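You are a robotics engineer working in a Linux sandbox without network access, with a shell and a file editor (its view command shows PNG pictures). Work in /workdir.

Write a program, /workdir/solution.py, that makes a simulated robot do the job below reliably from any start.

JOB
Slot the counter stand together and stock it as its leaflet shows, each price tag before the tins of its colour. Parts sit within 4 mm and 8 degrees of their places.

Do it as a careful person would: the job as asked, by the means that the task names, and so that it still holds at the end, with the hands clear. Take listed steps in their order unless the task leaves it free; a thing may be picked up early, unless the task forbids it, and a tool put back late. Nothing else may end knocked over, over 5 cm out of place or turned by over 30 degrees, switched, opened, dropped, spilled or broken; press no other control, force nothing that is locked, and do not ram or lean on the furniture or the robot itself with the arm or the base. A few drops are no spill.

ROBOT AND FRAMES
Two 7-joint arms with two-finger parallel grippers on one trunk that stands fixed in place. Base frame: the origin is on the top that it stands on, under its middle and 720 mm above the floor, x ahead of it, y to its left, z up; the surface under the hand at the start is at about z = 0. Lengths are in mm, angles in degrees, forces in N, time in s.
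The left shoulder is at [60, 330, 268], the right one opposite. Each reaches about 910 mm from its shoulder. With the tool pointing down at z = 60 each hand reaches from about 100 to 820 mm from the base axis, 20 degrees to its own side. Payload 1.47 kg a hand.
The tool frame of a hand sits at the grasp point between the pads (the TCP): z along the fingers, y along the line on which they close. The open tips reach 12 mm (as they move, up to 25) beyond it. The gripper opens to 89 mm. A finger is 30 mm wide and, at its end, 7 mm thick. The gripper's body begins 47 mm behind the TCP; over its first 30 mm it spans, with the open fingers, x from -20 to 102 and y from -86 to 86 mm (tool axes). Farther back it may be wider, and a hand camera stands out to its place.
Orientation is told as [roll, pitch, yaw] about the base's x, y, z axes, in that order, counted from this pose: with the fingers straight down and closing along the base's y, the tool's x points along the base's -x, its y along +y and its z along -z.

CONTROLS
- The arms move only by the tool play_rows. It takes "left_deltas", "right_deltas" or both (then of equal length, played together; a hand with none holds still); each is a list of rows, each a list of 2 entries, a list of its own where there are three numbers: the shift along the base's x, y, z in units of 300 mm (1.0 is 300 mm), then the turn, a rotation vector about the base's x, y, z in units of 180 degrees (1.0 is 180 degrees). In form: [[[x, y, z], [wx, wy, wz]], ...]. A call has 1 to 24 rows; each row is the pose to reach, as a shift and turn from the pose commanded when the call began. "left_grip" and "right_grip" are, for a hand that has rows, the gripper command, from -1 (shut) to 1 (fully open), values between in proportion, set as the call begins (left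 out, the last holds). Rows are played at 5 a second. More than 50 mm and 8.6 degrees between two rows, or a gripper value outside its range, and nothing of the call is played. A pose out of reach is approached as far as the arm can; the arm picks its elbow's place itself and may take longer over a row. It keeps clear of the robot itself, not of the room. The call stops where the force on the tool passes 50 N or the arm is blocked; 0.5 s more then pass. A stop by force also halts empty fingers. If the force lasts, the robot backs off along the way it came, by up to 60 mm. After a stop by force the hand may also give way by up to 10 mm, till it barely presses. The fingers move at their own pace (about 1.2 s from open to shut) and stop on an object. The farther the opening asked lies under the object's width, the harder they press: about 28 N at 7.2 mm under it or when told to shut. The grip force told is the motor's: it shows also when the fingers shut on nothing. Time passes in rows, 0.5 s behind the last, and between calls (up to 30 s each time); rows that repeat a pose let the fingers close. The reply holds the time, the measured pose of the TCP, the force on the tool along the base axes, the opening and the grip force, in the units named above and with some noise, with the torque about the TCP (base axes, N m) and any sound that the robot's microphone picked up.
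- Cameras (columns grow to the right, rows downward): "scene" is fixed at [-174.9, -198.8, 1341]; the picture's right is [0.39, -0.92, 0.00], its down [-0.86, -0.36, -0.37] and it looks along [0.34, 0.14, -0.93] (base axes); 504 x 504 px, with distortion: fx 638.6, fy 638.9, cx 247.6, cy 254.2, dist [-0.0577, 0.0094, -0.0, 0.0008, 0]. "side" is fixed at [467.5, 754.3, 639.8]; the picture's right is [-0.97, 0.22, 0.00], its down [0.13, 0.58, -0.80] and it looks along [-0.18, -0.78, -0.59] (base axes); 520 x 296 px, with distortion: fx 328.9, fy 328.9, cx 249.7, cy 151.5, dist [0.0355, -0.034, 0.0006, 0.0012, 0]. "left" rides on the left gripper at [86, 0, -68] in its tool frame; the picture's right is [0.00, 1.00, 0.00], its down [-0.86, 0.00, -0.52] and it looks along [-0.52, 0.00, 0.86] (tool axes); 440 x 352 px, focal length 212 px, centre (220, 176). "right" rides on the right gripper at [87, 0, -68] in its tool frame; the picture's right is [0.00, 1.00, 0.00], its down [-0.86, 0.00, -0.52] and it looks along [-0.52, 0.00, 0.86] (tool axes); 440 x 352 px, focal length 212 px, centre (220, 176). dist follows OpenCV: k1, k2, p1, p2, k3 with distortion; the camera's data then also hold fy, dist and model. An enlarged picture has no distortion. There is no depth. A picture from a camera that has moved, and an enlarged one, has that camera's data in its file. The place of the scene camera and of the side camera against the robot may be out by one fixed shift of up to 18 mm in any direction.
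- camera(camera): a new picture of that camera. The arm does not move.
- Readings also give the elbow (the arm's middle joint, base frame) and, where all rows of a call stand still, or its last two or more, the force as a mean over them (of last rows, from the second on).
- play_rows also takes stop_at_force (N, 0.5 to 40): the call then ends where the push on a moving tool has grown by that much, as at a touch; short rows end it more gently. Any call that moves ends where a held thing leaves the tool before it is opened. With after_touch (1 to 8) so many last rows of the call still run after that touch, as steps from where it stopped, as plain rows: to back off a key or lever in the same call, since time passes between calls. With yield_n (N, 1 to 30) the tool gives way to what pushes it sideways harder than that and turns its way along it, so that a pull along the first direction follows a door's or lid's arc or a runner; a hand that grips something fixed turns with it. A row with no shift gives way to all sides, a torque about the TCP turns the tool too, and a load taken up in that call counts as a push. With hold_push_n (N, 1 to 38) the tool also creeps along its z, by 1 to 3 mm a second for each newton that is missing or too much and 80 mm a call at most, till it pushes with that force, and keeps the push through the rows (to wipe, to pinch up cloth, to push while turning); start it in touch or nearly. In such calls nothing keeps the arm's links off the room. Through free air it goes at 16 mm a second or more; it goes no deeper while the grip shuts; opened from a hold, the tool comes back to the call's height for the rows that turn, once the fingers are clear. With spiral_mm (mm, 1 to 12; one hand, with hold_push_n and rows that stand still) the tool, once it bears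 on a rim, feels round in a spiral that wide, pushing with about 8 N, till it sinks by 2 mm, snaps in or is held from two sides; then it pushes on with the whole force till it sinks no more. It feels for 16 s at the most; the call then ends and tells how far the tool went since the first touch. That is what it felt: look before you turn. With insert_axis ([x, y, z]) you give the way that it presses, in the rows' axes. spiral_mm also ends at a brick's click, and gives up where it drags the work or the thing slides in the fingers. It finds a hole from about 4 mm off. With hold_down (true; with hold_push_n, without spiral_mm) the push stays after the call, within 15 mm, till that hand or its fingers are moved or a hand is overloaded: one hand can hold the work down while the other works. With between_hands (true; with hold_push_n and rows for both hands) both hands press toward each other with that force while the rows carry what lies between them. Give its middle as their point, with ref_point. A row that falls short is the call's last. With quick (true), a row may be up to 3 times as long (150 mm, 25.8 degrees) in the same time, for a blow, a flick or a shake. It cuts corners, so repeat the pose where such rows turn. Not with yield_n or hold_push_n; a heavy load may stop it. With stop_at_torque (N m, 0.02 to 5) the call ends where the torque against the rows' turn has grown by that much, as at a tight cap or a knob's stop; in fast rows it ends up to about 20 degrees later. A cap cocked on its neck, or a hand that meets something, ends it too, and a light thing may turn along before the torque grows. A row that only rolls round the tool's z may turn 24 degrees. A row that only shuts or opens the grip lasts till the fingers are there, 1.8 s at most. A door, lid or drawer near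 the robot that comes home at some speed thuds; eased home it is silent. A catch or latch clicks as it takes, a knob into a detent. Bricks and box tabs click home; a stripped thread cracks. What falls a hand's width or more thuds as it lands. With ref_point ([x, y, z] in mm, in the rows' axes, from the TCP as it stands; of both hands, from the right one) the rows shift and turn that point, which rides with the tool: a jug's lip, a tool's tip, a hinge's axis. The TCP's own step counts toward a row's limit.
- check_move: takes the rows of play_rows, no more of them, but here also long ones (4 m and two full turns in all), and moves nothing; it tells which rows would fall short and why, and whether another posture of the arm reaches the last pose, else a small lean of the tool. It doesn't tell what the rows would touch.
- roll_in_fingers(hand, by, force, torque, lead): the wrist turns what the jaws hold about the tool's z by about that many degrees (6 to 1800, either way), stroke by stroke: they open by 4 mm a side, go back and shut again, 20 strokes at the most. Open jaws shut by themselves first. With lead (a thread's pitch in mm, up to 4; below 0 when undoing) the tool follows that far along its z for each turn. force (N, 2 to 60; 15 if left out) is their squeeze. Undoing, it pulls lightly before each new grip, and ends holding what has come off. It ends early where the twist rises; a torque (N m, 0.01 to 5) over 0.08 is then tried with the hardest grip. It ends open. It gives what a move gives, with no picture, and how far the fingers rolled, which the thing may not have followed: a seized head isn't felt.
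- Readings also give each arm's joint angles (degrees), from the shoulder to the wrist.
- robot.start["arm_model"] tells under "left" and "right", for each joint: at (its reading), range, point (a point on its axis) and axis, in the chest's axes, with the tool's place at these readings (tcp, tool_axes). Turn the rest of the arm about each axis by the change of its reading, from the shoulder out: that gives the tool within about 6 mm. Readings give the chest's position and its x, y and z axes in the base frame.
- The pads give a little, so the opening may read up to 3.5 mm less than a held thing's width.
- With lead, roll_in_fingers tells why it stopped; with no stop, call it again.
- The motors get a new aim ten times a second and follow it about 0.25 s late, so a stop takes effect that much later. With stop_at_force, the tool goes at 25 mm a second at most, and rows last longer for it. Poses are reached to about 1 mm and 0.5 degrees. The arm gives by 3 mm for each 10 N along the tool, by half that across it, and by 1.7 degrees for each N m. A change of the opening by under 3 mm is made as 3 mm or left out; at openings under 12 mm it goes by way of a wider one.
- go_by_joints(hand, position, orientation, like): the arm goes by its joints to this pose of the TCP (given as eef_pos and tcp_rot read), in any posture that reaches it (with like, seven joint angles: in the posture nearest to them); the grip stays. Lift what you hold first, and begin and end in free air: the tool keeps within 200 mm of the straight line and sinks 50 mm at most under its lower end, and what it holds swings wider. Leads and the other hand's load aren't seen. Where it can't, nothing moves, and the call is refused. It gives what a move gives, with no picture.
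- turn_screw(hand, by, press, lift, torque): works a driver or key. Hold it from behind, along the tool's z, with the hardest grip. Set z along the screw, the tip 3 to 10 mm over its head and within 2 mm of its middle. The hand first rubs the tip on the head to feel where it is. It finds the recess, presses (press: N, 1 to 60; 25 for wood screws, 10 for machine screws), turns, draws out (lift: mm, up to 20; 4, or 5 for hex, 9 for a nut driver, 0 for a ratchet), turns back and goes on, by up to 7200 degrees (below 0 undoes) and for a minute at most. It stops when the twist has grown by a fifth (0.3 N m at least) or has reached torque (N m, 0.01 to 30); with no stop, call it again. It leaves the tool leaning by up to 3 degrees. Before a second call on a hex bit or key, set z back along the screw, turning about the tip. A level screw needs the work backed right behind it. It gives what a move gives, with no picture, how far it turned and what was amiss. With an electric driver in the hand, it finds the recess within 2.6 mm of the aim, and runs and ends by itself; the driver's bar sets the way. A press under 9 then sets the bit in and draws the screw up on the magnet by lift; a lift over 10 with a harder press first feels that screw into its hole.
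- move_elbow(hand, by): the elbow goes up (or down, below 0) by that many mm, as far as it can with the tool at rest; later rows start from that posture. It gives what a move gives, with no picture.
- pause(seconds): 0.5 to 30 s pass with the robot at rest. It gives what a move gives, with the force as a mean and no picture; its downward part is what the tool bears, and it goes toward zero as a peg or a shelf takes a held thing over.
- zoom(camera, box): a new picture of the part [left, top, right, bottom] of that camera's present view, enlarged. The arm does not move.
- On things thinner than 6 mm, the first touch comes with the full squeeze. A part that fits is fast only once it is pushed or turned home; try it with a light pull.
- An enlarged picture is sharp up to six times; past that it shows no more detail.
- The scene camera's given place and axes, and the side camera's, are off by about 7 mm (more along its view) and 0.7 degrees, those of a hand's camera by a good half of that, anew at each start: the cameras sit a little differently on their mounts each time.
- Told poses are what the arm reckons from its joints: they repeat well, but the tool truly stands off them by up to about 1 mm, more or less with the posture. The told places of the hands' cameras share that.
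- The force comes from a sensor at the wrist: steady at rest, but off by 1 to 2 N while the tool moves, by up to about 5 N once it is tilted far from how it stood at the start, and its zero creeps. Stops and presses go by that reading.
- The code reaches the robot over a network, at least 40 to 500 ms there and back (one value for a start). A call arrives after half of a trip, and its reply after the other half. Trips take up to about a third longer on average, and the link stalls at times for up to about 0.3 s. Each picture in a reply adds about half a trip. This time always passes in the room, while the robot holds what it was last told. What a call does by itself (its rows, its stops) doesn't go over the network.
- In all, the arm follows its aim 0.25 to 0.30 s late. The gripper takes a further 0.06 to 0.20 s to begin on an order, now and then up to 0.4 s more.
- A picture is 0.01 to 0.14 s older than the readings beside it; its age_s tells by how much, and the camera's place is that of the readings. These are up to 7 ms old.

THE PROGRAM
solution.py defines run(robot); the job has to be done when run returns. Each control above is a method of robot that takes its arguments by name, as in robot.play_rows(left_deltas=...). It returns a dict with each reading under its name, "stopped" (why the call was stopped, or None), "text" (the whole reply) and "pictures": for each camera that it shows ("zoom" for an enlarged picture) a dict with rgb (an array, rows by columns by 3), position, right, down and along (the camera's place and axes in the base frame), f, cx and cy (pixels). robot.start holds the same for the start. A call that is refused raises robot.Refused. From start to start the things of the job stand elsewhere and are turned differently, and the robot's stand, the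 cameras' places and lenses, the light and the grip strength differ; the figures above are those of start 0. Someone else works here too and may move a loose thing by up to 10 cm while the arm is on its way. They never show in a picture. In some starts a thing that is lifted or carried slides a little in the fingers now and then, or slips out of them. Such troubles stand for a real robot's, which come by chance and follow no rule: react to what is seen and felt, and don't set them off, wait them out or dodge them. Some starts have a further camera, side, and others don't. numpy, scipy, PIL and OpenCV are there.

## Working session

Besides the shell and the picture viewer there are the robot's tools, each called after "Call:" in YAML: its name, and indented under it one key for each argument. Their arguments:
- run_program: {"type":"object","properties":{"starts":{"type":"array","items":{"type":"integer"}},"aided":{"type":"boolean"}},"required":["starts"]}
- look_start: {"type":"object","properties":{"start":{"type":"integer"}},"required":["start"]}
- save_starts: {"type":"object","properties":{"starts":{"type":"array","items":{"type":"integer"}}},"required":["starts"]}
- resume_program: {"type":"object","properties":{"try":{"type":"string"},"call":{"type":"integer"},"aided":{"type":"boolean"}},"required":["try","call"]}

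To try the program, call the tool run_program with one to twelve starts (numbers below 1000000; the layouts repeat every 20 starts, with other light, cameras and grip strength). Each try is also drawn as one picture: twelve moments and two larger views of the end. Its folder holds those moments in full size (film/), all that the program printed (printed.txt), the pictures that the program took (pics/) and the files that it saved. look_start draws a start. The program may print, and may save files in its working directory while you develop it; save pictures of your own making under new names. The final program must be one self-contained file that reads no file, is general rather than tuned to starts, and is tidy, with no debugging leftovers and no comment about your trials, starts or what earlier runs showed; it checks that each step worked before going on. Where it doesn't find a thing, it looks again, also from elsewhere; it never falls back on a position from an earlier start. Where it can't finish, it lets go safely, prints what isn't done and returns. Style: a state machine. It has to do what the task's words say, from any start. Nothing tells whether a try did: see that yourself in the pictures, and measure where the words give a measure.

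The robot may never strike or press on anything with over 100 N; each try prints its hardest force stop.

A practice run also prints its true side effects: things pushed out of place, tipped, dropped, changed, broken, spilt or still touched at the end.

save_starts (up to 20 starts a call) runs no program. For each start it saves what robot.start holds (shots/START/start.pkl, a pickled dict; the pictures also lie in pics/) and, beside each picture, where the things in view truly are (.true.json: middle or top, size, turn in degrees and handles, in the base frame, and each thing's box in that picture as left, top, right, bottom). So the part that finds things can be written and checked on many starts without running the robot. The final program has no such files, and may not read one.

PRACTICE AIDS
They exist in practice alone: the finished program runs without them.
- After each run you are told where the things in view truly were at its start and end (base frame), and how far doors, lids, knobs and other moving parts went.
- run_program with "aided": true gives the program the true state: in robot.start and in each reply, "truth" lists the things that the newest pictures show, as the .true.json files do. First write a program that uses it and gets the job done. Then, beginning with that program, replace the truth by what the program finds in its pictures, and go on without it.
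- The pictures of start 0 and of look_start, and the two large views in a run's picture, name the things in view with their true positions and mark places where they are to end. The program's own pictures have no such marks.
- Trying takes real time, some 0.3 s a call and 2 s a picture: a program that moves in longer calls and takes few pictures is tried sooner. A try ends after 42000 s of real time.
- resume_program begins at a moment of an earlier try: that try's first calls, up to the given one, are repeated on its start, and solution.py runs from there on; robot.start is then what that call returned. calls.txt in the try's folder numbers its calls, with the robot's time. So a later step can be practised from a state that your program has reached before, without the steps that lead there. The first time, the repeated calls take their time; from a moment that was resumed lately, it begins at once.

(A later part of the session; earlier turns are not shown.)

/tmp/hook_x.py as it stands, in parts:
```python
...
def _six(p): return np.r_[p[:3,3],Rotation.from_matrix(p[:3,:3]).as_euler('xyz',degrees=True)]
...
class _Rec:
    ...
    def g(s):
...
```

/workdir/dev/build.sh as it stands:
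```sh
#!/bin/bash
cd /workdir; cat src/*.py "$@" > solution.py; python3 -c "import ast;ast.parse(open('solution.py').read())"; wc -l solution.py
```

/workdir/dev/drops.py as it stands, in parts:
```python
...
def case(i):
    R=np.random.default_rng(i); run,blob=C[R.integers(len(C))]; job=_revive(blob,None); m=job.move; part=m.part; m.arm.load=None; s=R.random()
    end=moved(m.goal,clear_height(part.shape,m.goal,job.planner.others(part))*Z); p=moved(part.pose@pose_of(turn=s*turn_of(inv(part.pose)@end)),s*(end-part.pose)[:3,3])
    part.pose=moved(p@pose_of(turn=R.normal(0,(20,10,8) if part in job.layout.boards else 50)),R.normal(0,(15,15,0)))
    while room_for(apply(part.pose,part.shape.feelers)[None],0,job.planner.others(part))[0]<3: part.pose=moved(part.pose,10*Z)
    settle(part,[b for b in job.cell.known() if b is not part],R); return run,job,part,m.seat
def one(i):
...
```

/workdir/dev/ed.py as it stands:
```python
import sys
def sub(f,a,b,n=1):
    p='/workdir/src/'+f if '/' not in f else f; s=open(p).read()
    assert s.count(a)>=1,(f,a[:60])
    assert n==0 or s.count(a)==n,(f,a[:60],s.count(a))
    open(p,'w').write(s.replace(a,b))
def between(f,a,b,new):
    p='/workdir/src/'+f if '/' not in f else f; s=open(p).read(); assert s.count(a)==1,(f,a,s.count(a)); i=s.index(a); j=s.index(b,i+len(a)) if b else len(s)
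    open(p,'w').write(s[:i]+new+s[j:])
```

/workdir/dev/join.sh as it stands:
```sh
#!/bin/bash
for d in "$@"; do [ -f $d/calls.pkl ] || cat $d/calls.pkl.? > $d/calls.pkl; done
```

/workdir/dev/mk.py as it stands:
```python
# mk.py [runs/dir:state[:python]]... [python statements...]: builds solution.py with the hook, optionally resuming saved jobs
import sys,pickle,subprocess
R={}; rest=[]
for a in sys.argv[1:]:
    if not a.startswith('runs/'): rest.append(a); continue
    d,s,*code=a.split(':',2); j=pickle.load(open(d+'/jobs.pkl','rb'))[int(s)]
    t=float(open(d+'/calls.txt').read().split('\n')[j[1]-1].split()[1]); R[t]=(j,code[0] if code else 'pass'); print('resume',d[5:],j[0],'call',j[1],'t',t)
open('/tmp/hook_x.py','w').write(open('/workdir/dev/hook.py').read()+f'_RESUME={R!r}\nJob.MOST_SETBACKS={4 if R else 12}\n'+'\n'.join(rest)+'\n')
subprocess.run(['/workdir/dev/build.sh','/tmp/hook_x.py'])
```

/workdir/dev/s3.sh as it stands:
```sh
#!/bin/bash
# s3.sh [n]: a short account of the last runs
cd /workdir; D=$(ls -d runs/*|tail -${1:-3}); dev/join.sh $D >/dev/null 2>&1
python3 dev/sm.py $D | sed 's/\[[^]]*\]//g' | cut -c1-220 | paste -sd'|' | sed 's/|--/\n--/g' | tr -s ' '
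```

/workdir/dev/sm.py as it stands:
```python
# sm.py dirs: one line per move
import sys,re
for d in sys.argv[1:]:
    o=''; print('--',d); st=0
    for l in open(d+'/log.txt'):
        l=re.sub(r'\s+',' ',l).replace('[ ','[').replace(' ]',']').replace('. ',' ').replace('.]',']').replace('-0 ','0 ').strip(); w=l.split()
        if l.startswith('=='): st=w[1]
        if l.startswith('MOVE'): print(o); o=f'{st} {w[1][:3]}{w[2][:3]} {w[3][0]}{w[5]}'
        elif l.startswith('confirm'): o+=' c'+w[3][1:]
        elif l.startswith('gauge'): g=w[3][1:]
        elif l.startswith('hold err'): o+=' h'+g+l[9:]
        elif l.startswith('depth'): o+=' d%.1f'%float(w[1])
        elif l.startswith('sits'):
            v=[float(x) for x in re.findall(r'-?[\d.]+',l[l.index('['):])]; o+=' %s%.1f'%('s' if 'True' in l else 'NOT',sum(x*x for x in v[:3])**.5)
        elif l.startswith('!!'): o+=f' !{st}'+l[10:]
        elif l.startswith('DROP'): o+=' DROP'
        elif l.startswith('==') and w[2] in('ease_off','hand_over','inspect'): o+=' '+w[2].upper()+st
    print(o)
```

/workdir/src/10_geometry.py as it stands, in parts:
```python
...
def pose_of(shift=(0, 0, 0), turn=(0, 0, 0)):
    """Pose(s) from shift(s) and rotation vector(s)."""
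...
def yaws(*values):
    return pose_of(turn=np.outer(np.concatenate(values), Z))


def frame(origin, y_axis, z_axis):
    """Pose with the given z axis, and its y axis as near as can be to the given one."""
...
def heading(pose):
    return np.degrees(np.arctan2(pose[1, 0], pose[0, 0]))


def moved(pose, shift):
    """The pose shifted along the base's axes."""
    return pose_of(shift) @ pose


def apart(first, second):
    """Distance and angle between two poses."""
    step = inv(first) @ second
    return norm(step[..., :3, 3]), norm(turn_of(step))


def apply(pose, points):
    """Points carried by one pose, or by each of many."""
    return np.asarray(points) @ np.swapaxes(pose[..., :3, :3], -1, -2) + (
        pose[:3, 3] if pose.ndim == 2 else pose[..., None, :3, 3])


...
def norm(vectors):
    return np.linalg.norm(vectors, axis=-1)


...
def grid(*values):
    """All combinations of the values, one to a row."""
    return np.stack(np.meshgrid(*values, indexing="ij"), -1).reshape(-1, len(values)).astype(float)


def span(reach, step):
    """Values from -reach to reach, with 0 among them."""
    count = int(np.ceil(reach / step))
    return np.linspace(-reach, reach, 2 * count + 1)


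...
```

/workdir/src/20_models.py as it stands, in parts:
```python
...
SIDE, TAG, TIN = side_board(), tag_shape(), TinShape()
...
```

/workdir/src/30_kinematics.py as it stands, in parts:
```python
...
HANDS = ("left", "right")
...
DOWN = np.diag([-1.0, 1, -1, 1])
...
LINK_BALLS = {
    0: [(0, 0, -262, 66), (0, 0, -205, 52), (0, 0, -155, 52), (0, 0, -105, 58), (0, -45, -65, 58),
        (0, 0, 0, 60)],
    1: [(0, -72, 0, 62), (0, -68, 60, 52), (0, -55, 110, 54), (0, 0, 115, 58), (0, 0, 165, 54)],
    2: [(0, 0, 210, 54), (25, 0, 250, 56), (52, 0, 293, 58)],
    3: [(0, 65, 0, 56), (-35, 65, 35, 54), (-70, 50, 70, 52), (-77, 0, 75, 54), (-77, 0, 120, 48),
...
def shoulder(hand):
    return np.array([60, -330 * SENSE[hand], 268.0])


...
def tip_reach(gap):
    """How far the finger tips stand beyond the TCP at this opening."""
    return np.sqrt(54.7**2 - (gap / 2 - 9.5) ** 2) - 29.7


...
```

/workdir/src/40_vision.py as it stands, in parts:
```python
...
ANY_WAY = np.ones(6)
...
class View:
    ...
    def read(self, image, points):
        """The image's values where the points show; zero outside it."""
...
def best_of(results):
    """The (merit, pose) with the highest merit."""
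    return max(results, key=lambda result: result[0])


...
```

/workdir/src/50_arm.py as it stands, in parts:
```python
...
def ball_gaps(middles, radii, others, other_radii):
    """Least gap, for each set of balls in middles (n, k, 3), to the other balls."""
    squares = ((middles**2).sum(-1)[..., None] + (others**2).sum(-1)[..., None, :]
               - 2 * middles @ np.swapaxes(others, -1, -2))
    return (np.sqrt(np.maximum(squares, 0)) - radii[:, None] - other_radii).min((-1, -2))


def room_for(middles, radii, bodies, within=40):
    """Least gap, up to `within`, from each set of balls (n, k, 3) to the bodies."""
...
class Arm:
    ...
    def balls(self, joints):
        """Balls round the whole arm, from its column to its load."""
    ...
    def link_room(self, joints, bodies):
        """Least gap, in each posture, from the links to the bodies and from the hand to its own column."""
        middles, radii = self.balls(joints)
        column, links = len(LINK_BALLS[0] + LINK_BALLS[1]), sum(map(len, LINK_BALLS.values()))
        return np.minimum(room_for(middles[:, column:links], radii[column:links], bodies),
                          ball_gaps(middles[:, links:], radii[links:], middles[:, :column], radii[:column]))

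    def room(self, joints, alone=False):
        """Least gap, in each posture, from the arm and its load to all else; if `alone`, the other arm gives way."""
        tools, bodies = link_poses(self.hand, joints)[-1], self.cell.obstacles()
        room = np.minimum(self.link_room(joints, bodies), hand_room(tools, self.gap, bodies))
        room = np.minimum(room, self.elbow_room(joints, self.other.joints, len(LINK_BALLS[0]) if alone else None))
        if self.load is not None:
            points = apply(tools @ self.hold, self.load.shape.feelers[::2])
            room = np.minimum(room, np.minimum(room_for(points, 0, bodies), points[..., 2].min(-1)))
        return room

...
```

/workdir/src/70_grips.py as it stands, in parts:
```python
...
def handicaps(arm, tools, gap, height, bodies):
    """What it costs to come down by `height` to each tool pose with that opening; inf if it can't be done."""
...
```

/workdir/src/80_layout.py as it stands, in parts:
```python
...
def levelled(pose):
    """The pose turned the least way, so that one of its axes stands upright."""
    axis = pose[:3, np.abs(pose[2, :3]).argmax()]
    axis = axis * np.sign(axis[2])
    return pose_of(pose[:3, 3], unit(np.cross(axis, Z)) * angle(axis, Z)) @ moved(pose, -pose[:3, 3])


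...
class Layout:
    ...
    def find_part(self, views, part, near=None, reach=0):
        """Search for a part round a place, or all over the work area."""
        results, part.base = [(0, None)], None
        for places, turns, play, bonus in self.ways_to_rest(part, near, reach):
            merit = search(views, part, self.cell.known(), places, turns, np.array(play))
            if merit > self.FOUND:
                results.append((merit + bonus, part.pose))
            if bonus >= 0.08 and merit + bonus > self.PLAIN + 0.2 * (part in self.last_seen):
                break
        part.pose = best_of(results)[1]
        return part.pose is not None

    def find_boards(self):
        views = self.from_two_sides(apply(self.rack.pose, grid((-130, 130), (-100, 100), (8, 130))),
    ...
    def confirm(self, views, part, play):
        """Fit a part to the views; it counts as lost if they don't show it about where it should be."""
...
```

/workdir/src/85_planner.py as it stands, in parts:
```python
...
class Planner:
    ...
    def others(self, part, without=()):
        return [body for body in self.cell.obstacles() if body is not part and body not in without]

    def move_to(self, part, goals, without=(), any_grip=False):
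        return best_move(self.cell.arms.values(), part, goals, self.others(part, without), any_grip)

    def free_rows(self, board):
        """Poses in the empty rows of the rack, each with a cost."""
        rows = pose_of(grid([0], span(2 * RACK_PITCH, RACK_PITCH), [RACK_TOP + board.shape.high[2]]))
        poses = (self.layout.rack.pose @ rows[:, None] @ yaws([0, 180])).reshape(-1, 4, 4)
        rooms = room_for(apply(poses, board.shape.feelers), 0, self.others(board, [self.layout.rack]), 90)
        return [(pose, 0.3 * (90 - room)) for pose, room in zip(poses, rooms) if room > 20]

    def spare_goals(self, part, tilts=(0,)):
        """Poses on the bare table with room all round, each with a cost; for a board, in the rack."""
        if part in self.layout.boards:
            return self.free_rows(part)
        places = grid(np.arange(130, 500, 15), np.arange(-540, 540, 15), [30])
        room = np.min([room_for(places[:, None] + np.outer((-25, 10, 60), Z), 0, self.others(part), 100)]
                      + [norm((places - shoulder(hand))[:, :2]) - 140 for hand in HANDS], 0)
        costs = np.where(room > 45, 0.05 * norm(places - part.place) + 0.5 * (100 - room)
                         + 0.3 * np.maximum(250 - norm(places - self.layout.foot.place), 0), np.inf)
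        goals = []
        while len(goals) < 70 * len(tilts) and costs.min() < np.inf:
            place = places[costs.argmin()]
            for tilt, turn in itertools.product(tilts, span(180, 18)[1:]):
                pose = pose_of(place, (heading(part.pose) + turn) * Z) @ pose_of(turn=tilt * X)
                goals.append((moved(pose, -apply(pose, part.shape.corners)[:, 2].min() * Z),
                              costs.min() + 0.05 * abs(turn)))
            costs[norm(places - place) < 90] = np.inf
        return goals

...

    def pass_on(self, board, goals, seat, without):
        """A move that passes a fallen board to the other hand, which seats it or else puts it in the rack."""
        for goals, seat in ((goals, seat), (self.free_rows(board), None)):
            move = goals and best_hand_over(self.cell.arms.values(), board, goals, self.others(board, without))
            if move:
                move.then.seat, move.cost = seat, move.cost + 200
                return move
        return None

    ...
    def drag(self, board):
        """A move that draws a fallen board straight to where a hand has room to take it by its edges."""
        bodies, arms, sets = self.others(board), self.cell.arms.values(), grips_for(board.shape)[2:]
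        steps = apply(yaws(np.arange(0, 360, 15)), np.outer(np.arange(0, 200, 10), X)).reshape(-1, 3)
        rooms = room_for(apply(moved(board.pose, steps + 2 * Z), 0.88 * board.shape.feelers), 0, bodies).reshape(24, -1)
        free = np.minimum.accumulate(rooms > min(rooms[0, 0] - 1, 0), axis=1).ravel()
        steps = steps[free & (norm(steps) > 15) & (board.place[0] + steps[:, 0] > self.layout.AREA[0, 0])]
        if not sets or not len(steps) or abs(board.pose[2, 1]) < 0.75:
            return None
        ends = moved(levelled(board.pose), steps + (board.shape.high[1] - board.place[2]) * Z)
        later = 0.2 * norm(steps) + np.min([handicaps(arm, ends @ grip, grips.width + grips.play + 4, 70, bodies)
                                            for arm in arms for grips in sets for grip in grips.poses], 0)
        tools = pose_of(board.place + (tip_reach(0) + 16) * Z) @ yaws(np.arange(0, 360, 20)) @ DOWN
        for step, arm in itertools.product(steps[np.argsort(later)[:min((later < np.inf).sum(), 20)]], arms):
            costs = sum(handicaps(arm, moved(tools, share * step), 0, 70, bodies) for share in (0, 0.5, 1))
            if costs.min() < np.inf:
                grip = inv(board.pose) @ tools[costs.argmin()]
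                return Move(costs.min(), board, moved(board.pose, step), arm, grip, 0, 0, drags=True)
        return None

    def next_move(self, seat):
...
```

```bash
cd /workdir; cat > /tmp/e.py <<'E'
exec(open('/workdir/dev/ed.py').read())
between('85_planner.py','    def spare_goals(self','    def pass_on(self','''    def spare_goals(self, part, stances=yaws([0])):
        """Poses on the bare table with room all round, each with a cost; for a board, in the rack."""
        if part in self.layout.boards:
            return self.free_rows(part)
        places = grid(np.arange(130, 500, 15), np.arange(-540, 540, 15), [30])
        room = np.min([room_for(places[:, None] + np.outer((-25, 10, 60), Z), 0, self.others(part), 100)]
                      + [norm((places - shoulder(hand))[:, :2]) - 140 for hand in HANDS], 0)
        costs = np.where(room > 45, 0.05 * norm(places - part.place) + 0.5 * (100 - room)
                         + 0.3 * np.maximum(250 - norm(places - self.layout.foot.place), 0), np.inf)
        goals = []
        while len(goals) < 90 * len(stances) and costs.min() < np.inf:
            place = places[costs.argmin()]
            for stance, turn in itertools.product(stances, span(180, 18)[1:]):
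                pose = pose_of(place, (heading(part.pose) + turn) * Z) @ stance
                goals.append((moved(pose, -apply(pose, part.shape.corners)[:, 2].min() * Z),
                              costs.min() + 0.05 * abs(turn)))
            costs[norm(places - place) < 90] = np.inf
        return goals

    def lying_goals(self, part):
        """Spare poses on the table from which a leaning gripper can stand a tag or tin up; at a pinch, any."""
        stances = [*pose_of(turn=np.outer((90, -90), X)), moved(levelled(part.pose), -part.place)]
        goals = [goal for goal in self.spare_goals(part, stances) if sum(apart(goal[0], part.pose)) > 45]
        tools = np.reshape([frame(pose[:3, 3] + 8 * Z, end * pose[:3, 0], -Z - 0.99 * pose[:3, 2]) @ pose_of(-28 * Z)
                            for end in (-1, 1) for pose, _ in goals], (-1, 4, 4))
        later = [handicaps(arm, tools, 50, 55, self.others(part)) for arm in self.cell.arms.values()]
        return [(pose, cost + (min(3 * more, 250) if abs(pose[2, 1]) > 0.9 else 300))
                for (pose, cost), more in zip(goals, np.reshape(later, (4, -1)).min(0))]

''')
sub('85_planner.py','''        tools = pose_of(board.place + (tip_reach(0) + 16) * Z) @ yaws(np.arange(0, 360, 20)) @ DOWN
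''','''        spots = apply(board.pose, np.outer(span(0.6, 0.2), board.shape.high * X) - 25 * Z * (board.shape is SIDE))
        tools = (pose_of(spots + (tip_reach(0) + 16) * Z)[:, None] @ yaws(np.arange(0, 360, 20)) @ DOWN).reshape(-1, 4, 4)
''')
sub('85_planner.py','''            costs = sum(handicaps(arm, moved(tools, share * step), 0, 70, bodies) for share in (0, 0.5, 1))
''','''            costs = norm(tools[:, :2, 3] - board.place[:2]) + sum(
                handicaps(arm, moved(tools, share * step), 0, 70, bodies) for share in (0, 0.5, 1))
''')
between('50_arm.py','''        """Least gap, in each posture, from the links to the bodies''','''    def room(self''','''        """Least gap, in each posture, from the links to the bodies and the table, and from the hand to its column."""
        middles, radii = self.balls(joints)
        column, links = len(LINK_BALLS[0] + LINK_BALLS[1]), sum(map(len, LINK_BALLS.values()))
        return np.min([room_for(middles[:, column:links], radii[column:links], bodies),
                       (middles[:, column:links, 2] - radii[column:links]).min(-1),
                       ball_gaps(middles[:, links:], radii[links:], middles[:, :column], radii[:column])], 0)

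''')
sub('80_layout.py','''        part.pose = best_of(results)[1]
        return self.confirm(views, part, 0.3 * ANY_WAY)''','''        part.pose = best_of(results)[1]
        if part.shape is TIN:
            part.pose = frame(part.place, Z + 0.01 * X, part.pose[:3, 2])
        return self.confirm(views, part, 0.3 * ANY_WAY)''')
sub('/workdir/dev/drops.py',"R); return run,job","R)\n    if part.shape is TIN: part.pose=frame(part.place,Z+0.01*X,part.pose[:3,2])\n    return run,job")
E
python3 /tmp/e.py;  timeout 200 python3 dev/drops.py tag - 12 20 4 5;  timeout 100 python3 dev/drops.py tin - 10 6; timeout 100 python3 dev/drops.py front - 4 15; timeout 100 python3 dev/drops.py middle - 9 15; timeout 100 python3 dev/drops.py side - 14 13; timeout 200 python3 dev/drops.py header - 0 4 11 14 18 20 21 15
```

```text
12/88 z35 t90 aside,aside,aside,aside,aside | 20/93 z13 t90 aside,aside,aside,aside,aside | 4/89 z11 t32 aside,aside,seat | 5/89 z25 t0 aside,aside,seat
10/90 z22 t90 aside,seat | 6/87 z100 t0 aside,seat
4/89 z2 t0 drag,pass | 15/95 z16 t35 drag,drag,pass
9/87 z28 t30 aside,seat | 15/95 z16 t36 drag,pass
14/45 z19 t12 NONE | 13/93 z29 t27 drag,drag,drag,drag,pass
0/93 z46 t12 aside,seat | 4/89 z52 t22 aside,seat | 11/45 z52 t12 aside,seat | 14/45 z35 t19 fro:aside,pass | 18/93 z66 t20 aside,seat | 20/93 z59 t14 aside,seat | 21/82 z38 t15 pass | 15/95 z64 t24 seat
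```

```bash
cd /workdir; cat > /tmp/v.py <<'E'
import sys; w=sys.argv[1]; ids=list(map(int,sys.argv[2:])); sys.argv=['',w]
exec(open('/workdir/dev/drops.py').read())
for i in ids:
    run,job,part,seat=case(i); pl=job.planner
    for k in range(3):
        G=pl.lying_goals(part); print(np.percentile([c for p,c in G],(0,10,50)))
        m=pl.next_move(seat); print(m.cost,m.arm.hand,m.width,_six(m.goal),_six(m.grip@DOWN)); part.pose=m.goal
    m=pl.move_to(part,[g for g in pl.lying_goals(part) if abs(g[0][2,1])>.9],any_grip=True); print(m and (m.cost,_six(m.goal),_six(m.grip@DOWN)))
E
python3 /tmp/v.py tag 20
```

```text
[ 58.53 283.39 295.94]
411.2508145557584 left 44.0 [ 130.   -105.     13.5   180.      0.    -56.52] [   0.      7.07  -20.24 -180.     30.    -90.  ]
[110.34 279.64 296.14]
411.5177498835782 left 44.0 [ 130.   -105.     13.5   180.      0.     30.97] [   0.      2.1   -19.64 -180.     30.    -90.  ]
[154.49 279.93 296.14]
409.5097846255468 left 44.0 [ 130.   -105.     13.5   180.      0.    -64.06] [   0.      2.1   -19.64 -180.     30.    -90.  ]
None
```

```bash
cd /workdir; cat > /tmp/e.py <<'E'
exec(open('/workdir/dev/ed.py').read())
between('85_planner.py','''        tools = np.reshape([frame(pose[:3, 3] + 8 * Z''','    def pass_on(self','''        tools = np.reshape([frame(pose[:3, 3] + 8 * Z, end * pose[:3, 0], -Z - pose[:3, 1:3] @ (end, 1) * (1, 1, 0))
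                            for end in (-1, 1) for pose, _ in goals], (-1, 4, 4)) @ pose_of(-28 * Z)
        later = [handicaps(arm, tools, 50, 55, self.others(part)) for arm in self.cell.arms.values()]
        return [(pose, cost + min(3 * more, 250) + 300 * abs(pose[2, ::2][:2]).sum())
                for (pose, cost), more in zip(goals, np.reshape(later, (4, -1)).min(0))]

''')
sub('85_planner.py','300 * abs(pose[2, ::2][:2]).sum()','300 * (abs(pose[2, 1]) < 0.5)')
E
python3 /tmp/e.py; python3 /tmp/v.py tag 20 2>&1 | head -8; timeout 200 python3 dev/drops.py tag - 12 20 4 5
```

```text
[ 58.87 283.43 295.94]
500.6276039126692 left 44.0 [ 130.   -105.     13.5   180.      0.    -92.52] [   0.      7.07  -20.24 -180.     30.    -90.  ]
[114.19 279.93 296.14]
466.122414002886 left 44.0 [ 130.   -105.      5.    -90.     -0.    -56.52] [ -0.   -21.65 -17.7  180.    42.5   90.  ]
[ 60.51 278.06 291.14]
149.49296749477526 left 44.0 [ 130.   -120.      5.    -90.      0.     87.48] [ -0.   -21.59   0.94   0.    87.5  -90.  ]
(np.float64(169.67995189071456), array([ 130.  ,  -45.  ,    5.  ,  -90.  ,    0.  , -146.52]), array([ -0.  , -21.64,  -3.06,   0.  ,  87.5 , -90.  ]))
12/88 z35 t90 aside,aside,aside,seat | 20/93 z13 t90 aside,aside,aside,aside,seat | 4/89 z11 t32 aside,aside,seat | 5/89 z25 t0 aside,aside,seat
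```

```bash
cd /workdir; python3 dev/mk.py 'runs/040_start92:34:_gf=grips_for; grips_for=lambda s:_gf(s)[:3]' 'runs/040_start95:31:_DROPS=[0.5]' 'runs/040_start95:40:_DROPS=[0.9]' 'runs/039_start90:49:_DROPS=[0.4]' 'runs/040_start93:68:_DROPS=[0.95]' 'runs/039_start88:98:_DROPS=[0.5]'
```

```text
2746 solution.py
resume 040_start92 choose call 378 t 682.3
resume 040_start95 carry call 230 t 401.6
resume 040_start95 carry call 280 t 493.5
resume 039_start90 carry call 309 t 592.1
resume 040_start93 carry call 407 t 874.6
resume 039_start88 carry call 723 t 1384.7
```

Call:
resume_program:
  try: "040_start92"
  call: 378

```text
start 92: the program ran to its end; ended at 912 s after 107 calls; force stops 0; side effects: none; picture: runs/043_start92/film.png
truly, at the start (base frame, mm): stand foot middle [334.0, -34.0, 27.0], turned -1.0 degrees; sloping side board middle [316.0, 281.0, 65.0], turned -95.0 degrees; sloping side board middle [360.0, 277.0, 65.0], turned -95.0 degrees; low front board middle [228.0, 289.0, 28.0], turned -95.0 degrees; middle board middle [272.0, 285.0, 32.0], turned -95.0 degrees; header board middle [404.0, 273.0, 86.0], turned -95.0 degrees; strawberry price tag middle [202.0, -337.0, 26.0], turned -93.0 degrees; strawberry wafer tin middle [273.0, -265.0, 52.0], turned -93.0 degrees; strawberry wafer tin middle [343.0, -345.0, 52.0], turned -93.0 degrees; pandan price tag middle [210.0, -185.0, 26.0], turned -93.0 degrees; pandan wafer tin middle [255.0, -339.0, 52.0], turned 164.0 degrees; pandan wafer tin middle [352.0, -194.0, 52.0], turned -93.0 degrees; vanilla price tag middle [206.0, -261.0, 26.0], turned -93.0 degrees; vanilla wafer tin middle [277.0, -189.0, 52.0], turned -93.0 degrees; vanilla wafer tin middle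 [348.0, -269.0, 52.0], turned -93.0 degrees; strawberry wafer multipack middle [501.0, -406.0, 257.0], turned 87.0 degrees
truly, at the end (base frame, mm): stand foot middle [334.0, -35.0, 27.0], turned -1.0 degrees; sloping side board middle [439.0, -37.0, 69.0], turned 89.0 degrees; sloping side board middle [229.0, -34.0, 69.0], turned 89.0 degrees; low front board middle [228.0, 289.0, 28.0], turned -95.0 degrees; middle board middle [272.0, 287.0, 32.0], turned -96.0 degrees; header board middle [414.0, 383.0, 86.0], turned -95.0 degrees; strawberry price tag middle [202.0, -337.0, 26.0], turned -93.0 degrees; strawberry wafer tin middle [273.0, -265.0, 52.0], turned -93.0 degrees; strawberry wafer tin middle [343.0, -345.0, 52.0], turned -93.0 degrees; pandan price tag middle [210.0, -185.0, 26.0], turned -93.0 degrees; pandan wafer tin middle [255.0, -339.0, 52.0], turned 164.0 degrees; pandan wafer tin middle [352.0, -194.0, 52.0], turned -93.0 degrees; vanilla price tag middle [206.0, -261.0, 26.0], turned -93.0 degrees; vanilla wafer tin middle [277.0, -189.0, 52.0], turned -93.0 degrees; vanilla wafer tin middle [348.0, -269.0, 52.0], turned -93.0 degrees; counter stand leaflet middle [610.0, 124.0, 133.0], turned -96.0 degrees
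truly, parts that move: cardboard liner flap turns from 0 (shut) to 93 (open) degrees: 93 at the start, 93 to 93 on the way, 93 at the end
```

Call:
resume_program:
  try: "040_start95"
  call: 230

```text
start 95: the program ran to its end; ended at 575 s after 110 calls; force stops 0; side effects: none; picture: runs/044_start95/film.png
truly, at the start (base frame, mm): stand foot middle [281.0, 3.0, 27.0], turned 174.0 degrees; sloping side board middle [315.0, 290.0, 65.0], turned -90.0 degrees; sloping side board middle [359.0, 290.0, 65.0], turned -90.0 degrees; low front board middle [227.0, 290.0, 28.0], turned -90.0 degrees; middle board middle [271.0, 290.0, 32.0], turned -90.0 degrees; header board middle [403.0, 290.0, 86.0], turned -90.0 degrees; strawberry price tag middle [220.0, -356.0, 26.0], turned -90.0 degrees; strawberry wafer tin middle [274.0, -273.0, 52.0], turned 51.0 degrees; strawberry wafer tin middle [362.0, -356.0, 52.0], turned -90.0 degrees; pandan price tag middle [220.0, -204.0, 26.0], turned -90.0 degrees; pandan wafer tin middle [287.0, -356.0, 52.0], turned -90.0 degrees; pandan wafer tin middle [362.0, -204.0, 52.0], turned -90.0 degrees; vanilla price tag middle [220.0, -280.0, 26.0], turned -90.0 degrees; vanilla wafer tin middle [287.0, -204.0, 52.0], turned -90.0 degrees; vanilla wafer tin middle [362.0, -280.0, 52.0], turned -90.0 degrees; strawberry wafer multipack middle [501.0, -406.0, 257.0], turned 87.0 degrees
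truly, at the end (base frame, mm): stand foot middle [281.0, 3.0, 27.0], turned 174.0 degrees; sloping side board middle [385.0, -9.0, 69.0], turned -97.0 degrees; sloping side board middle [177.0, 14.0, 69.0], turned -96.0 degrees; low front board middle [227.0, 290.0, 28.0], turned -90.0 degrees; middle board middle [271.0, 290.0, 32.0], turned -90.0 degrees; header board middle [274.0, -63.0, 138.0], turned 174.0 degrees; strawberry price tag middle [220.0, -356.0, 26.0], turned -90.0 degrees; strawberry wafer tin middle [274.0, -273.0, 52.0], turned 51.0 degrees; strawberry wafer tin middle [362.0, -356.0, 52.0], turned -90.0 degrees; pandan price tag middle [220.0, -204.0, 26.0], turned -90.0 degrees; pandan wafer tin middle [287.0, -356.0, 52.0], turned -90.0 degrees; pandan wafer tin middle [362.0, -204.0, 52.0], turned -90.0 degrees; vanilla price tag middle [220.0, -280.0, 26.0], turned -90.0 degrees; vanilla wafer tin middle [287.0, -204.0, 52.0], turned -90.0 degrees; vanilla wafer tin middle [362.0, -280.0, 52.0], turned -90.0 degrees; strawberry wafer multipack middle [501.0, -406.0, 257.0], turned 87.0 degrees
truly, parts that move: left full carton flap turns from 0 (shut) to 190 (open) degrees: 243 at the start, 243 to 243 on the way, 243 at the end
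Setback: dropped.
Setback: the header board slipped out of the fingers.
```

Call:
resume_program:
  try: "040_start95"
  call: 280

```text
start 95: the program ran to its end; ended at 852 s after 207 calls; force stops 0; side effects: none; picture: runs/045_start95/film.png
truly, at the start (base frame, mm): stand foot middle [281.0, 3.0, 27.0], turned 174.0 degrees; sloping side board middle [315.0, 290.0, 65.0], turned -90.0 degrees; sloping side board middle [359.0, 290.0, 65.0], turned -90.0 degrees; low front board middle [227.0, 290.0, 28.0], turned -90.0 degrees; middle board middle [271.0, 290.0, 32.0], turned -90.0 degrees; header board middle [403.0, 290.0, 86.0], turned -90.0 degrees; strawberry price tag middle [220.0, -356.0, 26.0], turned -90.0 degrees; strawberry wafer tin middle [274.0, -273.0, 52.0], turned 51.0 degrees; strawberry wafer tin middle [362.0, -356.0, 52.0], turned -90.0 degrees; pandan price tag middle [220.0, -204.0, 26.0], turned -90.0 degrees; pandan wafer tin middle [287.0, -356.0, 52.0], turned -90.0 degrees; pandan wafer tin middle [362.0, -204.0, 52.0], turned -90.0 degrees; vanilla price tag middle [220.0, -280.0, 26.0], turned -90.0 degrees; vanilla wafer tin middle [287.0, -204.0, 52.0], turned -90.0 degrees; vanilla wafer tin middle [362.0, -280.0, 52.0], turned -90.0 degrees; strawberry wafer multipack middle [501.0, -406.0, 257.0], turned 87.0 degrees
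truly, at the end (base frame, mm): stand foot middle [281.0, 3.0, 27.0], turned 174.0 degrees; sloping side board middle [384.0, -9.0, 69.0], turned -96.0 degrees; sloping side board middle [176.0, 14.0, 69.0], turned -97.0 degrees; low front board middle [227.0, 290.0, 28.0], turned -90.0 degrees; middle board middle [280.0, 2.0, 74.0], turned 174.0 degrees; header board middle [272.0, -63.0, 138.0], turned 174.0 degrees; strawberry price tag middle [220.0, -356.0, 26.0], turned -90.0 degrees; strawberry wafer tin middle [274.0, -273.0, 52.0], turned 51.0 degrees; strawberry wafer tin middle [362.0, -356.0, 52.0], turned -90.0 degrees; pandan price tag middle [220.0, -204.0, 26.0], turned -90.0 degrees; pandan wafer tin middle [287.0, -356.0, 52.0], turned -90.0 degrees; pandan wafer tin middle [362.0, -204.0, 52.0], turned -90.0 degrees; vanilla price tag middle [220.0, -280.0, 26.0], turned -90.0 degrees; vanilla wafer tin middle [287.0, -204.0, 52.0], turned -90.0 degrees; vanilla wafer tin middle [362.0, -280.0, 52.0], turned -90.0 degrees; board rack middle [315.0, 290.0, 13.0], turned -90.0 degrees
truly, parts that move: left full carton flap turns from 0 (shut) to 190 (open) degrees: 243 at the start, 243 to 243 on the way, 243 at the end
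Setback: dropped.
Setback: the middle board slipped out of the fingers.
```

Call:
resume_program:
  try: "039_start90"
  call: 309

```text
start 90: the program ran to its end; ended at 1074 s after 292 calls; force stops 0; side effects: none; picture: runs/046_start90/film.png
truly, at the start (base frame, mm): stand foot middle [352.0, 2.0, 27.0], turned -180.0 degrees; sloping side board middle [315.0, 290.0, 65.0], turned -90.0 degrees; sloping side board middle [359.0, 290.0, 65.0], turned -90.0 degrees; low front board middle [227.0, 290.0, 28.0], turned -90.0 degrees; middle board middle [271.0, 290.0, 32.0], turned -90.0 degrees; header board middle [403.0, 290.0, 86.0], turned -90.0 degrees; strawberry price tag middle [204.0, -291.0, 18.0], turned 91.0 degrees; strawberry wafer tin middle [287.0, -280.0, 52.0], turned -90.0 degrees; strawberry wafer tin middle [362.0, -356.0, 52.0], turned -90.0 degrees; pandan price tag middle [306.0, -137.0, 5.0], turned 174.0 degrees; pandan wafer tin middle [287.0, -356.0, 52.0], turned -90.0 degrees; pandan wafer tin middle [362.0, -204.0, 52.0], turned -90.0 degrees; vanilla price tag middle [238.0, -292.0, 18.0], turned 91.0 degrees; vanilla wafer tin middle [287.0, -204.0, 52.0], turned -90.0 degrees; vanilla wafer tin middle [362.0, -280.0, 52.0], turned -90.0 degrees; strawberry wafer multipack middle [501.0, -406.0, 257.0], turned 87.0 degrees
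truly, at the end (base frame, mm): stand foot middle [352.0, 2.0, 27.0], turned -180.0 degrees; sloping side board middle [456.0, 3.0, 69.0], turned -89.0 degrees; sloping side board middle [246.0, 1.0, 69.0], turned -90.0 degrees; low front board middle [248.0, 216.0, 25.0], turned -125.0 degrees; middle board middle [351.0, 2.0, 74.0], turned -180.0 degrees; header board middle [351.0, -64.0, 138.0], turned -180.0 degrees; strawberry price tag middle [204.0, -291.0, 18.0], turned 91.0 degrees; strawberry wafer tin middle [287.0, -280.0, 52.0], turned -90.0 degrees; strawberry wafer tin middle [362.0, -356.0, 52.0], turned -90.0 degrees; pandan price tag middle [306.0, -137.0, 5.0], turned 174.0 degrees; pandan wafer tin middle [287.0, -356.0, 52.0], turned -90.0 degrees; pandan wafer tin middle [362.0, -204.0, 52.0], turned -90.0 degrees; vanilla price tag middle [238.0, -292.0, 18.0], turned 91.0 degrees; vanilla wafer tin middle [287.0, -204.0, 52.0], turned -90.0 degrees; vanilla wafer tin middle [362.0, -280.0, 52.0], turned -90.0 degrees; strawberry wafer multipack middle [501.0, -406.0, 257.0], turned 87.0 degrees
truly, parts that move: cardboard liner flap turns from 0 (shut) to 93 (open) degrees: 93 at the start, 93 to 93 on the way, 93 at the end
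Setback: dropped.
Setback: the front board slipped out of the fingers.
Setback: the fingers missed the front board.
Setback: the fingers missed the front board.
Not done: front board, strawberry tag, pandan tag, vanilla tag, strawberry tin, pandan tin, vanilla tin, strawberry tin, pandan tin, vanilla tin
```

Call:
resume_program:
  try: "040_start93"
  call: 407

```text
start 93: the program ran to its end; ended at 1215 s after 141 calls; force stops 0; side effects: none; picture: runs/047_start93/film.png
truly, at the start (base frame, mm): stand foot middle [266.0, 106.0, 27.0], turned -147.0 degrees; sloping side board middle [317.0, 396.0, 65.0], turned -90.0 degrees; sloping side board middle [361.0, 396.0, 65.0], turned -90.0 degrees; low front board middle [229.0, 396.0, 28.0], turned -90.0 degrees; middle board middle [273.0, 396.0, 32.0], turned -90.0 degrees; header board middle [405.0, 395.0, 86.0], turned -90.0 degrees; strawberry price tag middle [213.0, -258.0, 26.0], turned -88.0 degrees; strawberry wafer tin middle [277.0, -180.0, 52.0], turned -88.0 degrees; strawberry wafer tin middle [354.0, -254.0, 52.0], turned -88.0 degrees; pandan price tag middle [208.0, -106.0, 26.0], turned -88.0 degrees; pandan wafer tin middle [279.0, -256.0, 52.0], turned -88.0 degrees; pandan wafer tin middle [350.0, -102.0, 52.0], turned -88.0 degrees; vanilla price tag middle [210.0, -182.0, 26.0], turned -88.0 degrees; vanilla wafer tin middle [275.0, -104.0, 52.0], turned -88.0 degrees; vanilla wafer tin middle [352.0, -178.0, 52.0], turned -88.0 degrees; strawberry wafer multipack middle [501.0, -306.0, 257.0], turned 87.0 degrees
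truly, at the end (base frame, mm): stand foot middle [266.0, 106.0, 27.0], turned -147.0 degrees; sloping side board middle [353.0, 162.0, 69.0], turned -57.0 degrees; sloping side board middle [176.0, 48.0, 69.0], turned -57.0 degrees; low front board middle [229.0, 161.0, 48.0], turned -147.0 degrees; middle board middle [264.0, 105.0, 74.0], turned -147.0 degrees; header board middle [300.0, 49.0, 138.0], turned -147.0 degrees; strawberry price tag middle [302.0, 186.0, 25.0], turned -145.0 degrees; strawberry wafer tin middle [277.0, -180.0, 52.0], turned -88.0 degrees; strawberry wafer tin middle [354.0, -254.0, 52.0], turned -88.0 degrees; pandan price tag middle [208.0, -106.0, 26.0], turned -88.0 degrees; pandan wafer tin middle [295.0, -405.0, 48.0], turned -89.0 degrees; pandan wafer tin middle [350.0, -102.0, 52.0], turned -88.0 degrees; vanilla price tag middle [210.0, -182.0, 26.0], turned -88.0 degrees; vanilla wafer tin middle [275.0, -104.0, 52.0], turned -88.0 degrees; vanilla wafer tin middle [352.0, -178.0, 52.0], turned -88.0 degrees; left full carton flap middle [234.0, -605.0, 402.0], turned to 243.0 degrees (shut 0.0, open 190.0)
truly, parts that move: cardboard liner flap turns from 0 (shut) to 93 (open) degrees: 93 at the start, 93 to 93 on the way, 93 at the end; left full carton flap turns from 0 (shut) to 190 (open) degrees: 243 at the start, 243 to 243 on the way, 243 at the end
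Setback: dropped.
Setback: the strawberry tag slipped out of the fingers.
Setback: there is no way to take the strawberry tag.
Setback: there is no way to take the strawberry tag.
Not done: strawberry tag, pandan tag, vanilla tag, strawberry tin, pandan tin, vanilla tin, strawberry tin, pandan tin, vanilla tin
```

Call:
resume_program:
  try: "039_start88"
  call: 723

```text
start 88: the program ran to its end; ended at 1792 s after 240 calls; force stops 0; side effects: none; picture: runs/048_start88/film.png
truly, at the start (base frame, mm): stand foot middle [306.0, -96.0, 27.0], turned -98.0 degrees; sloping side board middle [315.0, 190.0, 65.0], turned -90.0 degrees; sloping side board middle [359.0, 190.0, 65.0], turned -90.0 degrees; low front board middle [227.0, 190.0, 28.0], turned -90.0 degrees; middle board middle [271.0, 190.0, 32.0], turned -90.0 degrees; header board middle [403.0, 190.0, 86.0], turned -90.0 degrees; strawberry price tag middle [203.0, -442.0, 24.0], turned 114.0 degrees; strawberry wafer tin middle [287.0, -380.0, 52.0], turned -90.0 degrees; strawberry wafer tin middle [362.0, -456.0, 52.0], turned -90.0 degrees; pandan price tag middle [211.0, -256.0, 19.0], turned -6.0 degrees; pandan wafer tin middle [287.0, -456.0, 52.0], turned -90.0 degrees; pandan wafer tin middle [362.0, -304.0, 52.0], turned -90.0 degrees; vanilla price tag middle [220.0, -380.0, 26.0], turned -90.0 degrees; vanilla wafer tin middle [287.0, -304.0, 52.0], turned -90.0 degrees; vanilla wafer tin middle [362.0, -380.0, 52.0], turned -90.0 degrees; counter stand leaflet middle [565.0, 73.0, 133.0], turned -92.0 degrees
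truly, at the end (base frame, mm): stand foot middle [306.0, -96.0, 27.0], turned -98.0 degrees; sloping side board middle [320.0, 7.0, 69.0], turned -8.0 degrees; sloping side board middle [291.0, -201.0, 69.0], turned -8.0 degrees; low front board middle [240.0, -87.0, 48.0], turned -98.0 degrees; middle board middle [306.0, -97.0, 74.0], turned -98.0 degrees; header board middle [371.0, -106.0, 138.0], turned -98.0 degrees; strawberry price tag middle [249.0, -25.0, 60.0], turned -98.0 degrees; strawberry wafer tin middle [287.0, -380.0, 52.0], turned -90.0 degrees; strawberry wafer tin middle [362.0, -456.0, 52.0], turned -90.0 degrees; pandan price tag middle [240.0, -87.0, 60.0], turned -98.0 degrees; pandan wafer tin middle [145.0, 105.0, 48.0], turned -90.0 degrees; pandan wafer tin middle [362.0, -304.0, 52.0], turned -90.0 degrees; vanilla price tag middle [220.0, -380.0, 26.0], turned -90.0 degrees; vanilla wafer tin middle [287.0, -304.0, 52.0], turned -90.0 degrees; vanilla wafer tin middle [362.0, -380.0, 52.0], turned -90.0 degrees; tin tray middle [295.0, -380.0, 17.0], turned -90.0 degrees
truly, parts that move: left full carton flap turns from 0 (shut) to 190 (open) degrees: 243 at the start, 243 to 243 on the way, 243 at the end
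Setback: dropped.
Setback: the pandan tag slipped out of the fingers.
```

```bash
cd /workdir; dev/s3.sh 6
```

```text
-- runs/043_start92| c.79|0 sidboa l52 c.71 c.77|3 sidboa l303 c.75 HAND_OVER7 h.78 d0.3 s0.5
-- runs/044_start95| DROP !0 the header board slipped out of the fingers INSPECT2 s0.4 s0.1|3 heaboa l25 c.49 h.58 d0.1 s0.9
-- runs/045_start95| DROP !0 the middle board slipped out of the fingers INSPECT2 s0.8 s0.4 s0.8 c.73|3 midboa l0 c.70 c.83|6 midboa l327 c.77 HAND_OVER10 h.68 EASE_OFF14 h.68 d-1.6 s0.6
-- runs/046_start90| DROP !0 the front board slipped out of the fingers INSPECT2 NOT3.7 s2.6 s1.7 s1.1 s3.1|3 froboa r67 c.37 !5 the fingers missed the front board INSPECT7 NOT4.2 s2.6 s1.6 s1.0 s1.5|8 froboa l72 c.36|10 froboa l74 c.37 !12 the fingers missed the front board
-- runs/047_start93| DROP !0 the strawberry tag slipped out of the fingers INSPECT2 s0.8 s2.5 s0.9 s0.8 s2.2 c.82 !3 there is no way to take the strawberry tag INSPECT5 s1.9 s0.9 s1.6 s0.8 s1.9 c.81 !6 there is no way to take the strawberry
-- runs/048_start88| DROP !0 the pandan tag slipped out of the fingers INSPECT2 s0.8 s1.0 s1.5 s0.8 s0.3 s1.0 c.74|3 pantag r170 c.79 d1.3 c.69 c.79|10 pantag l205 c.82 d0.4 c.70 c.70|17 pantag l29 c.75 h.71 d0.9 s0.5
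```

```bash
cd /workdir && wc -l src/*.py && ls runs | tail -20 && cat dev/raw.sh dev/s3.sh && dev/raw.sh runs/046_start90 3 13 | cut -c1-220 | head -80
```

```text
   225 src/10_geometry.py
   175 src/20_models.py
   141 src/30_kinematics.py
   371 src/40_vision.py
   295 src/50_arm.py
   118 src/60_cell.py
    55 src/65_seats.py
   192 src/70_grips.py
   484 src/80_layout.py
   146 src/85_planner.py
   406 src/90_job.py
  2608 total
036_start45
036_start51
037_start41
038_start82
038_start86
038_start87
039_start88
039_start89
039_start90
040_start92
040_start93
040_start95
041_start92
042_start92
043_start92
044_start95
045_start95
046_start90
047_start93
048_start88
#!/bin/bash
# raw.sh dir from to: all notes but zooms and joint moves
awk "/^== $2 /,/^== $3 /" $1/log.txt | grep -v 'zoom\|^search' | grep -v '^# [0-9]* go_b.*\] *\(OFF [0-9]*\)\? *$' | sed 's/\[ */[/g; s/ *\]/]/g; s/\. / /g; s/\.\]/]/g; s/stopped in row.*the for.*/STOP/; s/ t [0-9.]*//; s/\(gap [0-9.]*\) \[[^]]*\]/\1/; s/ play//' | tr -s ' ' | cut -c1-${4:-150}
#!/bin/bash
# s3.sh [n]: a short account of the last runs
cd /workdir; D=$(ls -d runs/*|tail -${1:-3}); dev/join.sh $D >/dev/null 2>&1
python3 dev/sm.py $D | sed 's/\[[^]]*\]//g' | cut -c1-220 | paste -sd'|' | sed 's/|--/\n--/g' | tr -s ' '
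== 3 choose 
 follow board rack 0.67 [-0.1 0.3 0 0 0 0.1] [91 79 116]
MOVE front board right cost 67 [234.7 328.3 27 0.2 0.3 -90.3] -> front board grip [0 0 28.1 0 0 0]
== 4 reach front board
# 123 r [194.3 -423 503.2] [0 0.2 178.4] F [0.4 0.7 -0.7] gap 12.90 
 follow board rack 0.67 [0.1 0.6 0 0 0 -0.2] [97 82 35]
 confirm front board 0.37 [1.7 3.1 0.1 0.5 0.3 0.4] [34 85 33]
== 5 grasp front board
# 148 r [238 326.9 100.2] [0.3 0 -90.1] F [0.5 1 -0.7] gap 12.90 
# 149 r [237.9 326.8 54.8] [0.3 0 -90.1] F [0.7 0.6 -0.4] gap 12.90 
# 150 r [237.6 327 55.3] [0 -0.1 -90.1] F [0.4 1 -0.7] gap 0.00 
# 151 r [237.6 327 55.2] [0 -0.1 -90.1] F [0.4 0.9 -0.7] gap 12.90 
!! SETBACK the fingers missed the front board
== 6 recover front board
# 152 r [237.3 327 115.1] [0 0 -90.1] F [0.8 0.9 -1] gap 12.90 
== 7 inspect 
 gauge side board 0.67 6
sits side board False [-1.8 -0.8 3.7 0.6 -0.2 -0.1]
 gauge side board 0.67 6
sits side board True [-0.6 1 2.3 0.7 -0.3 -0]
 gauge header board 0.73 6
sits header board True [-1.2 -0.1 1.1 -0 -0.3 -0.1]
 gauge middle board 0.63 6
sits middle board True [-0.9 -0.3 0.1 -0.1 -0.4 0.2]
 gauge side board 0.73 6
sits side board True [-0.4 -1.3 0.6 1.9 -0.2 0.4]
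== 8 choose 
 follow board rack 0.60 [-0.5 -1.9 -0 0 0 0.2] [92 75 141]
 follow board rack 0.61 [0.1 1 0 0 0 0.1] [83 76 82]
MOVE front board left cost 72 [228.7 332.3 27.1 0.3 -0 -89.8] -> front board grip [-41.2 0 21.4 0 30 180]
== 9 reach front board
 follow board rack 0.66 [2 -0.5 0 0 0 -0.2] [96 78 22]
 confirm front board 0.36 [0.3 -8.4 0 1 0.2 -0] [43 70 38]
== 10 choose 
MOVE front board left cost 74 [220.3 332 27.1 1.3 0.2 -89.8] -> front board grip [-55.2 0 15.7 0 30 180]
== 11 reach front board
 follow board rack 0.63 [0.1 -0.1 0 0 0 0] [97 76 21]
 confirm front board 0.37 [2.7 -2.2 -0.4 -0.8 0.2 0] [43 72 39]
== 12 grasp front board
# 273 l [217.7 384.1 87.4] [0 29.9 90.4] F [-0.8 0.3 -0.4] gap 12.90 
# 274 l [217.8 384.2 42.2] [-0.1 29.9 90.4] F [-0.4 0.8 -0.6] gap 12.90 
# 275 l [217.8 384.2 42.2] [-0.1 29.9 90.4] F [-0.5 0.8 -0.5] gap 0.00 
# 276 l [217.8 384.2 42.2] [-0.1 29.9 90.4] F [-0.5 0.7 -0.6] gap 12.90 
!! SETBACK the fingers missed the front board
== 13 give_up front board
```

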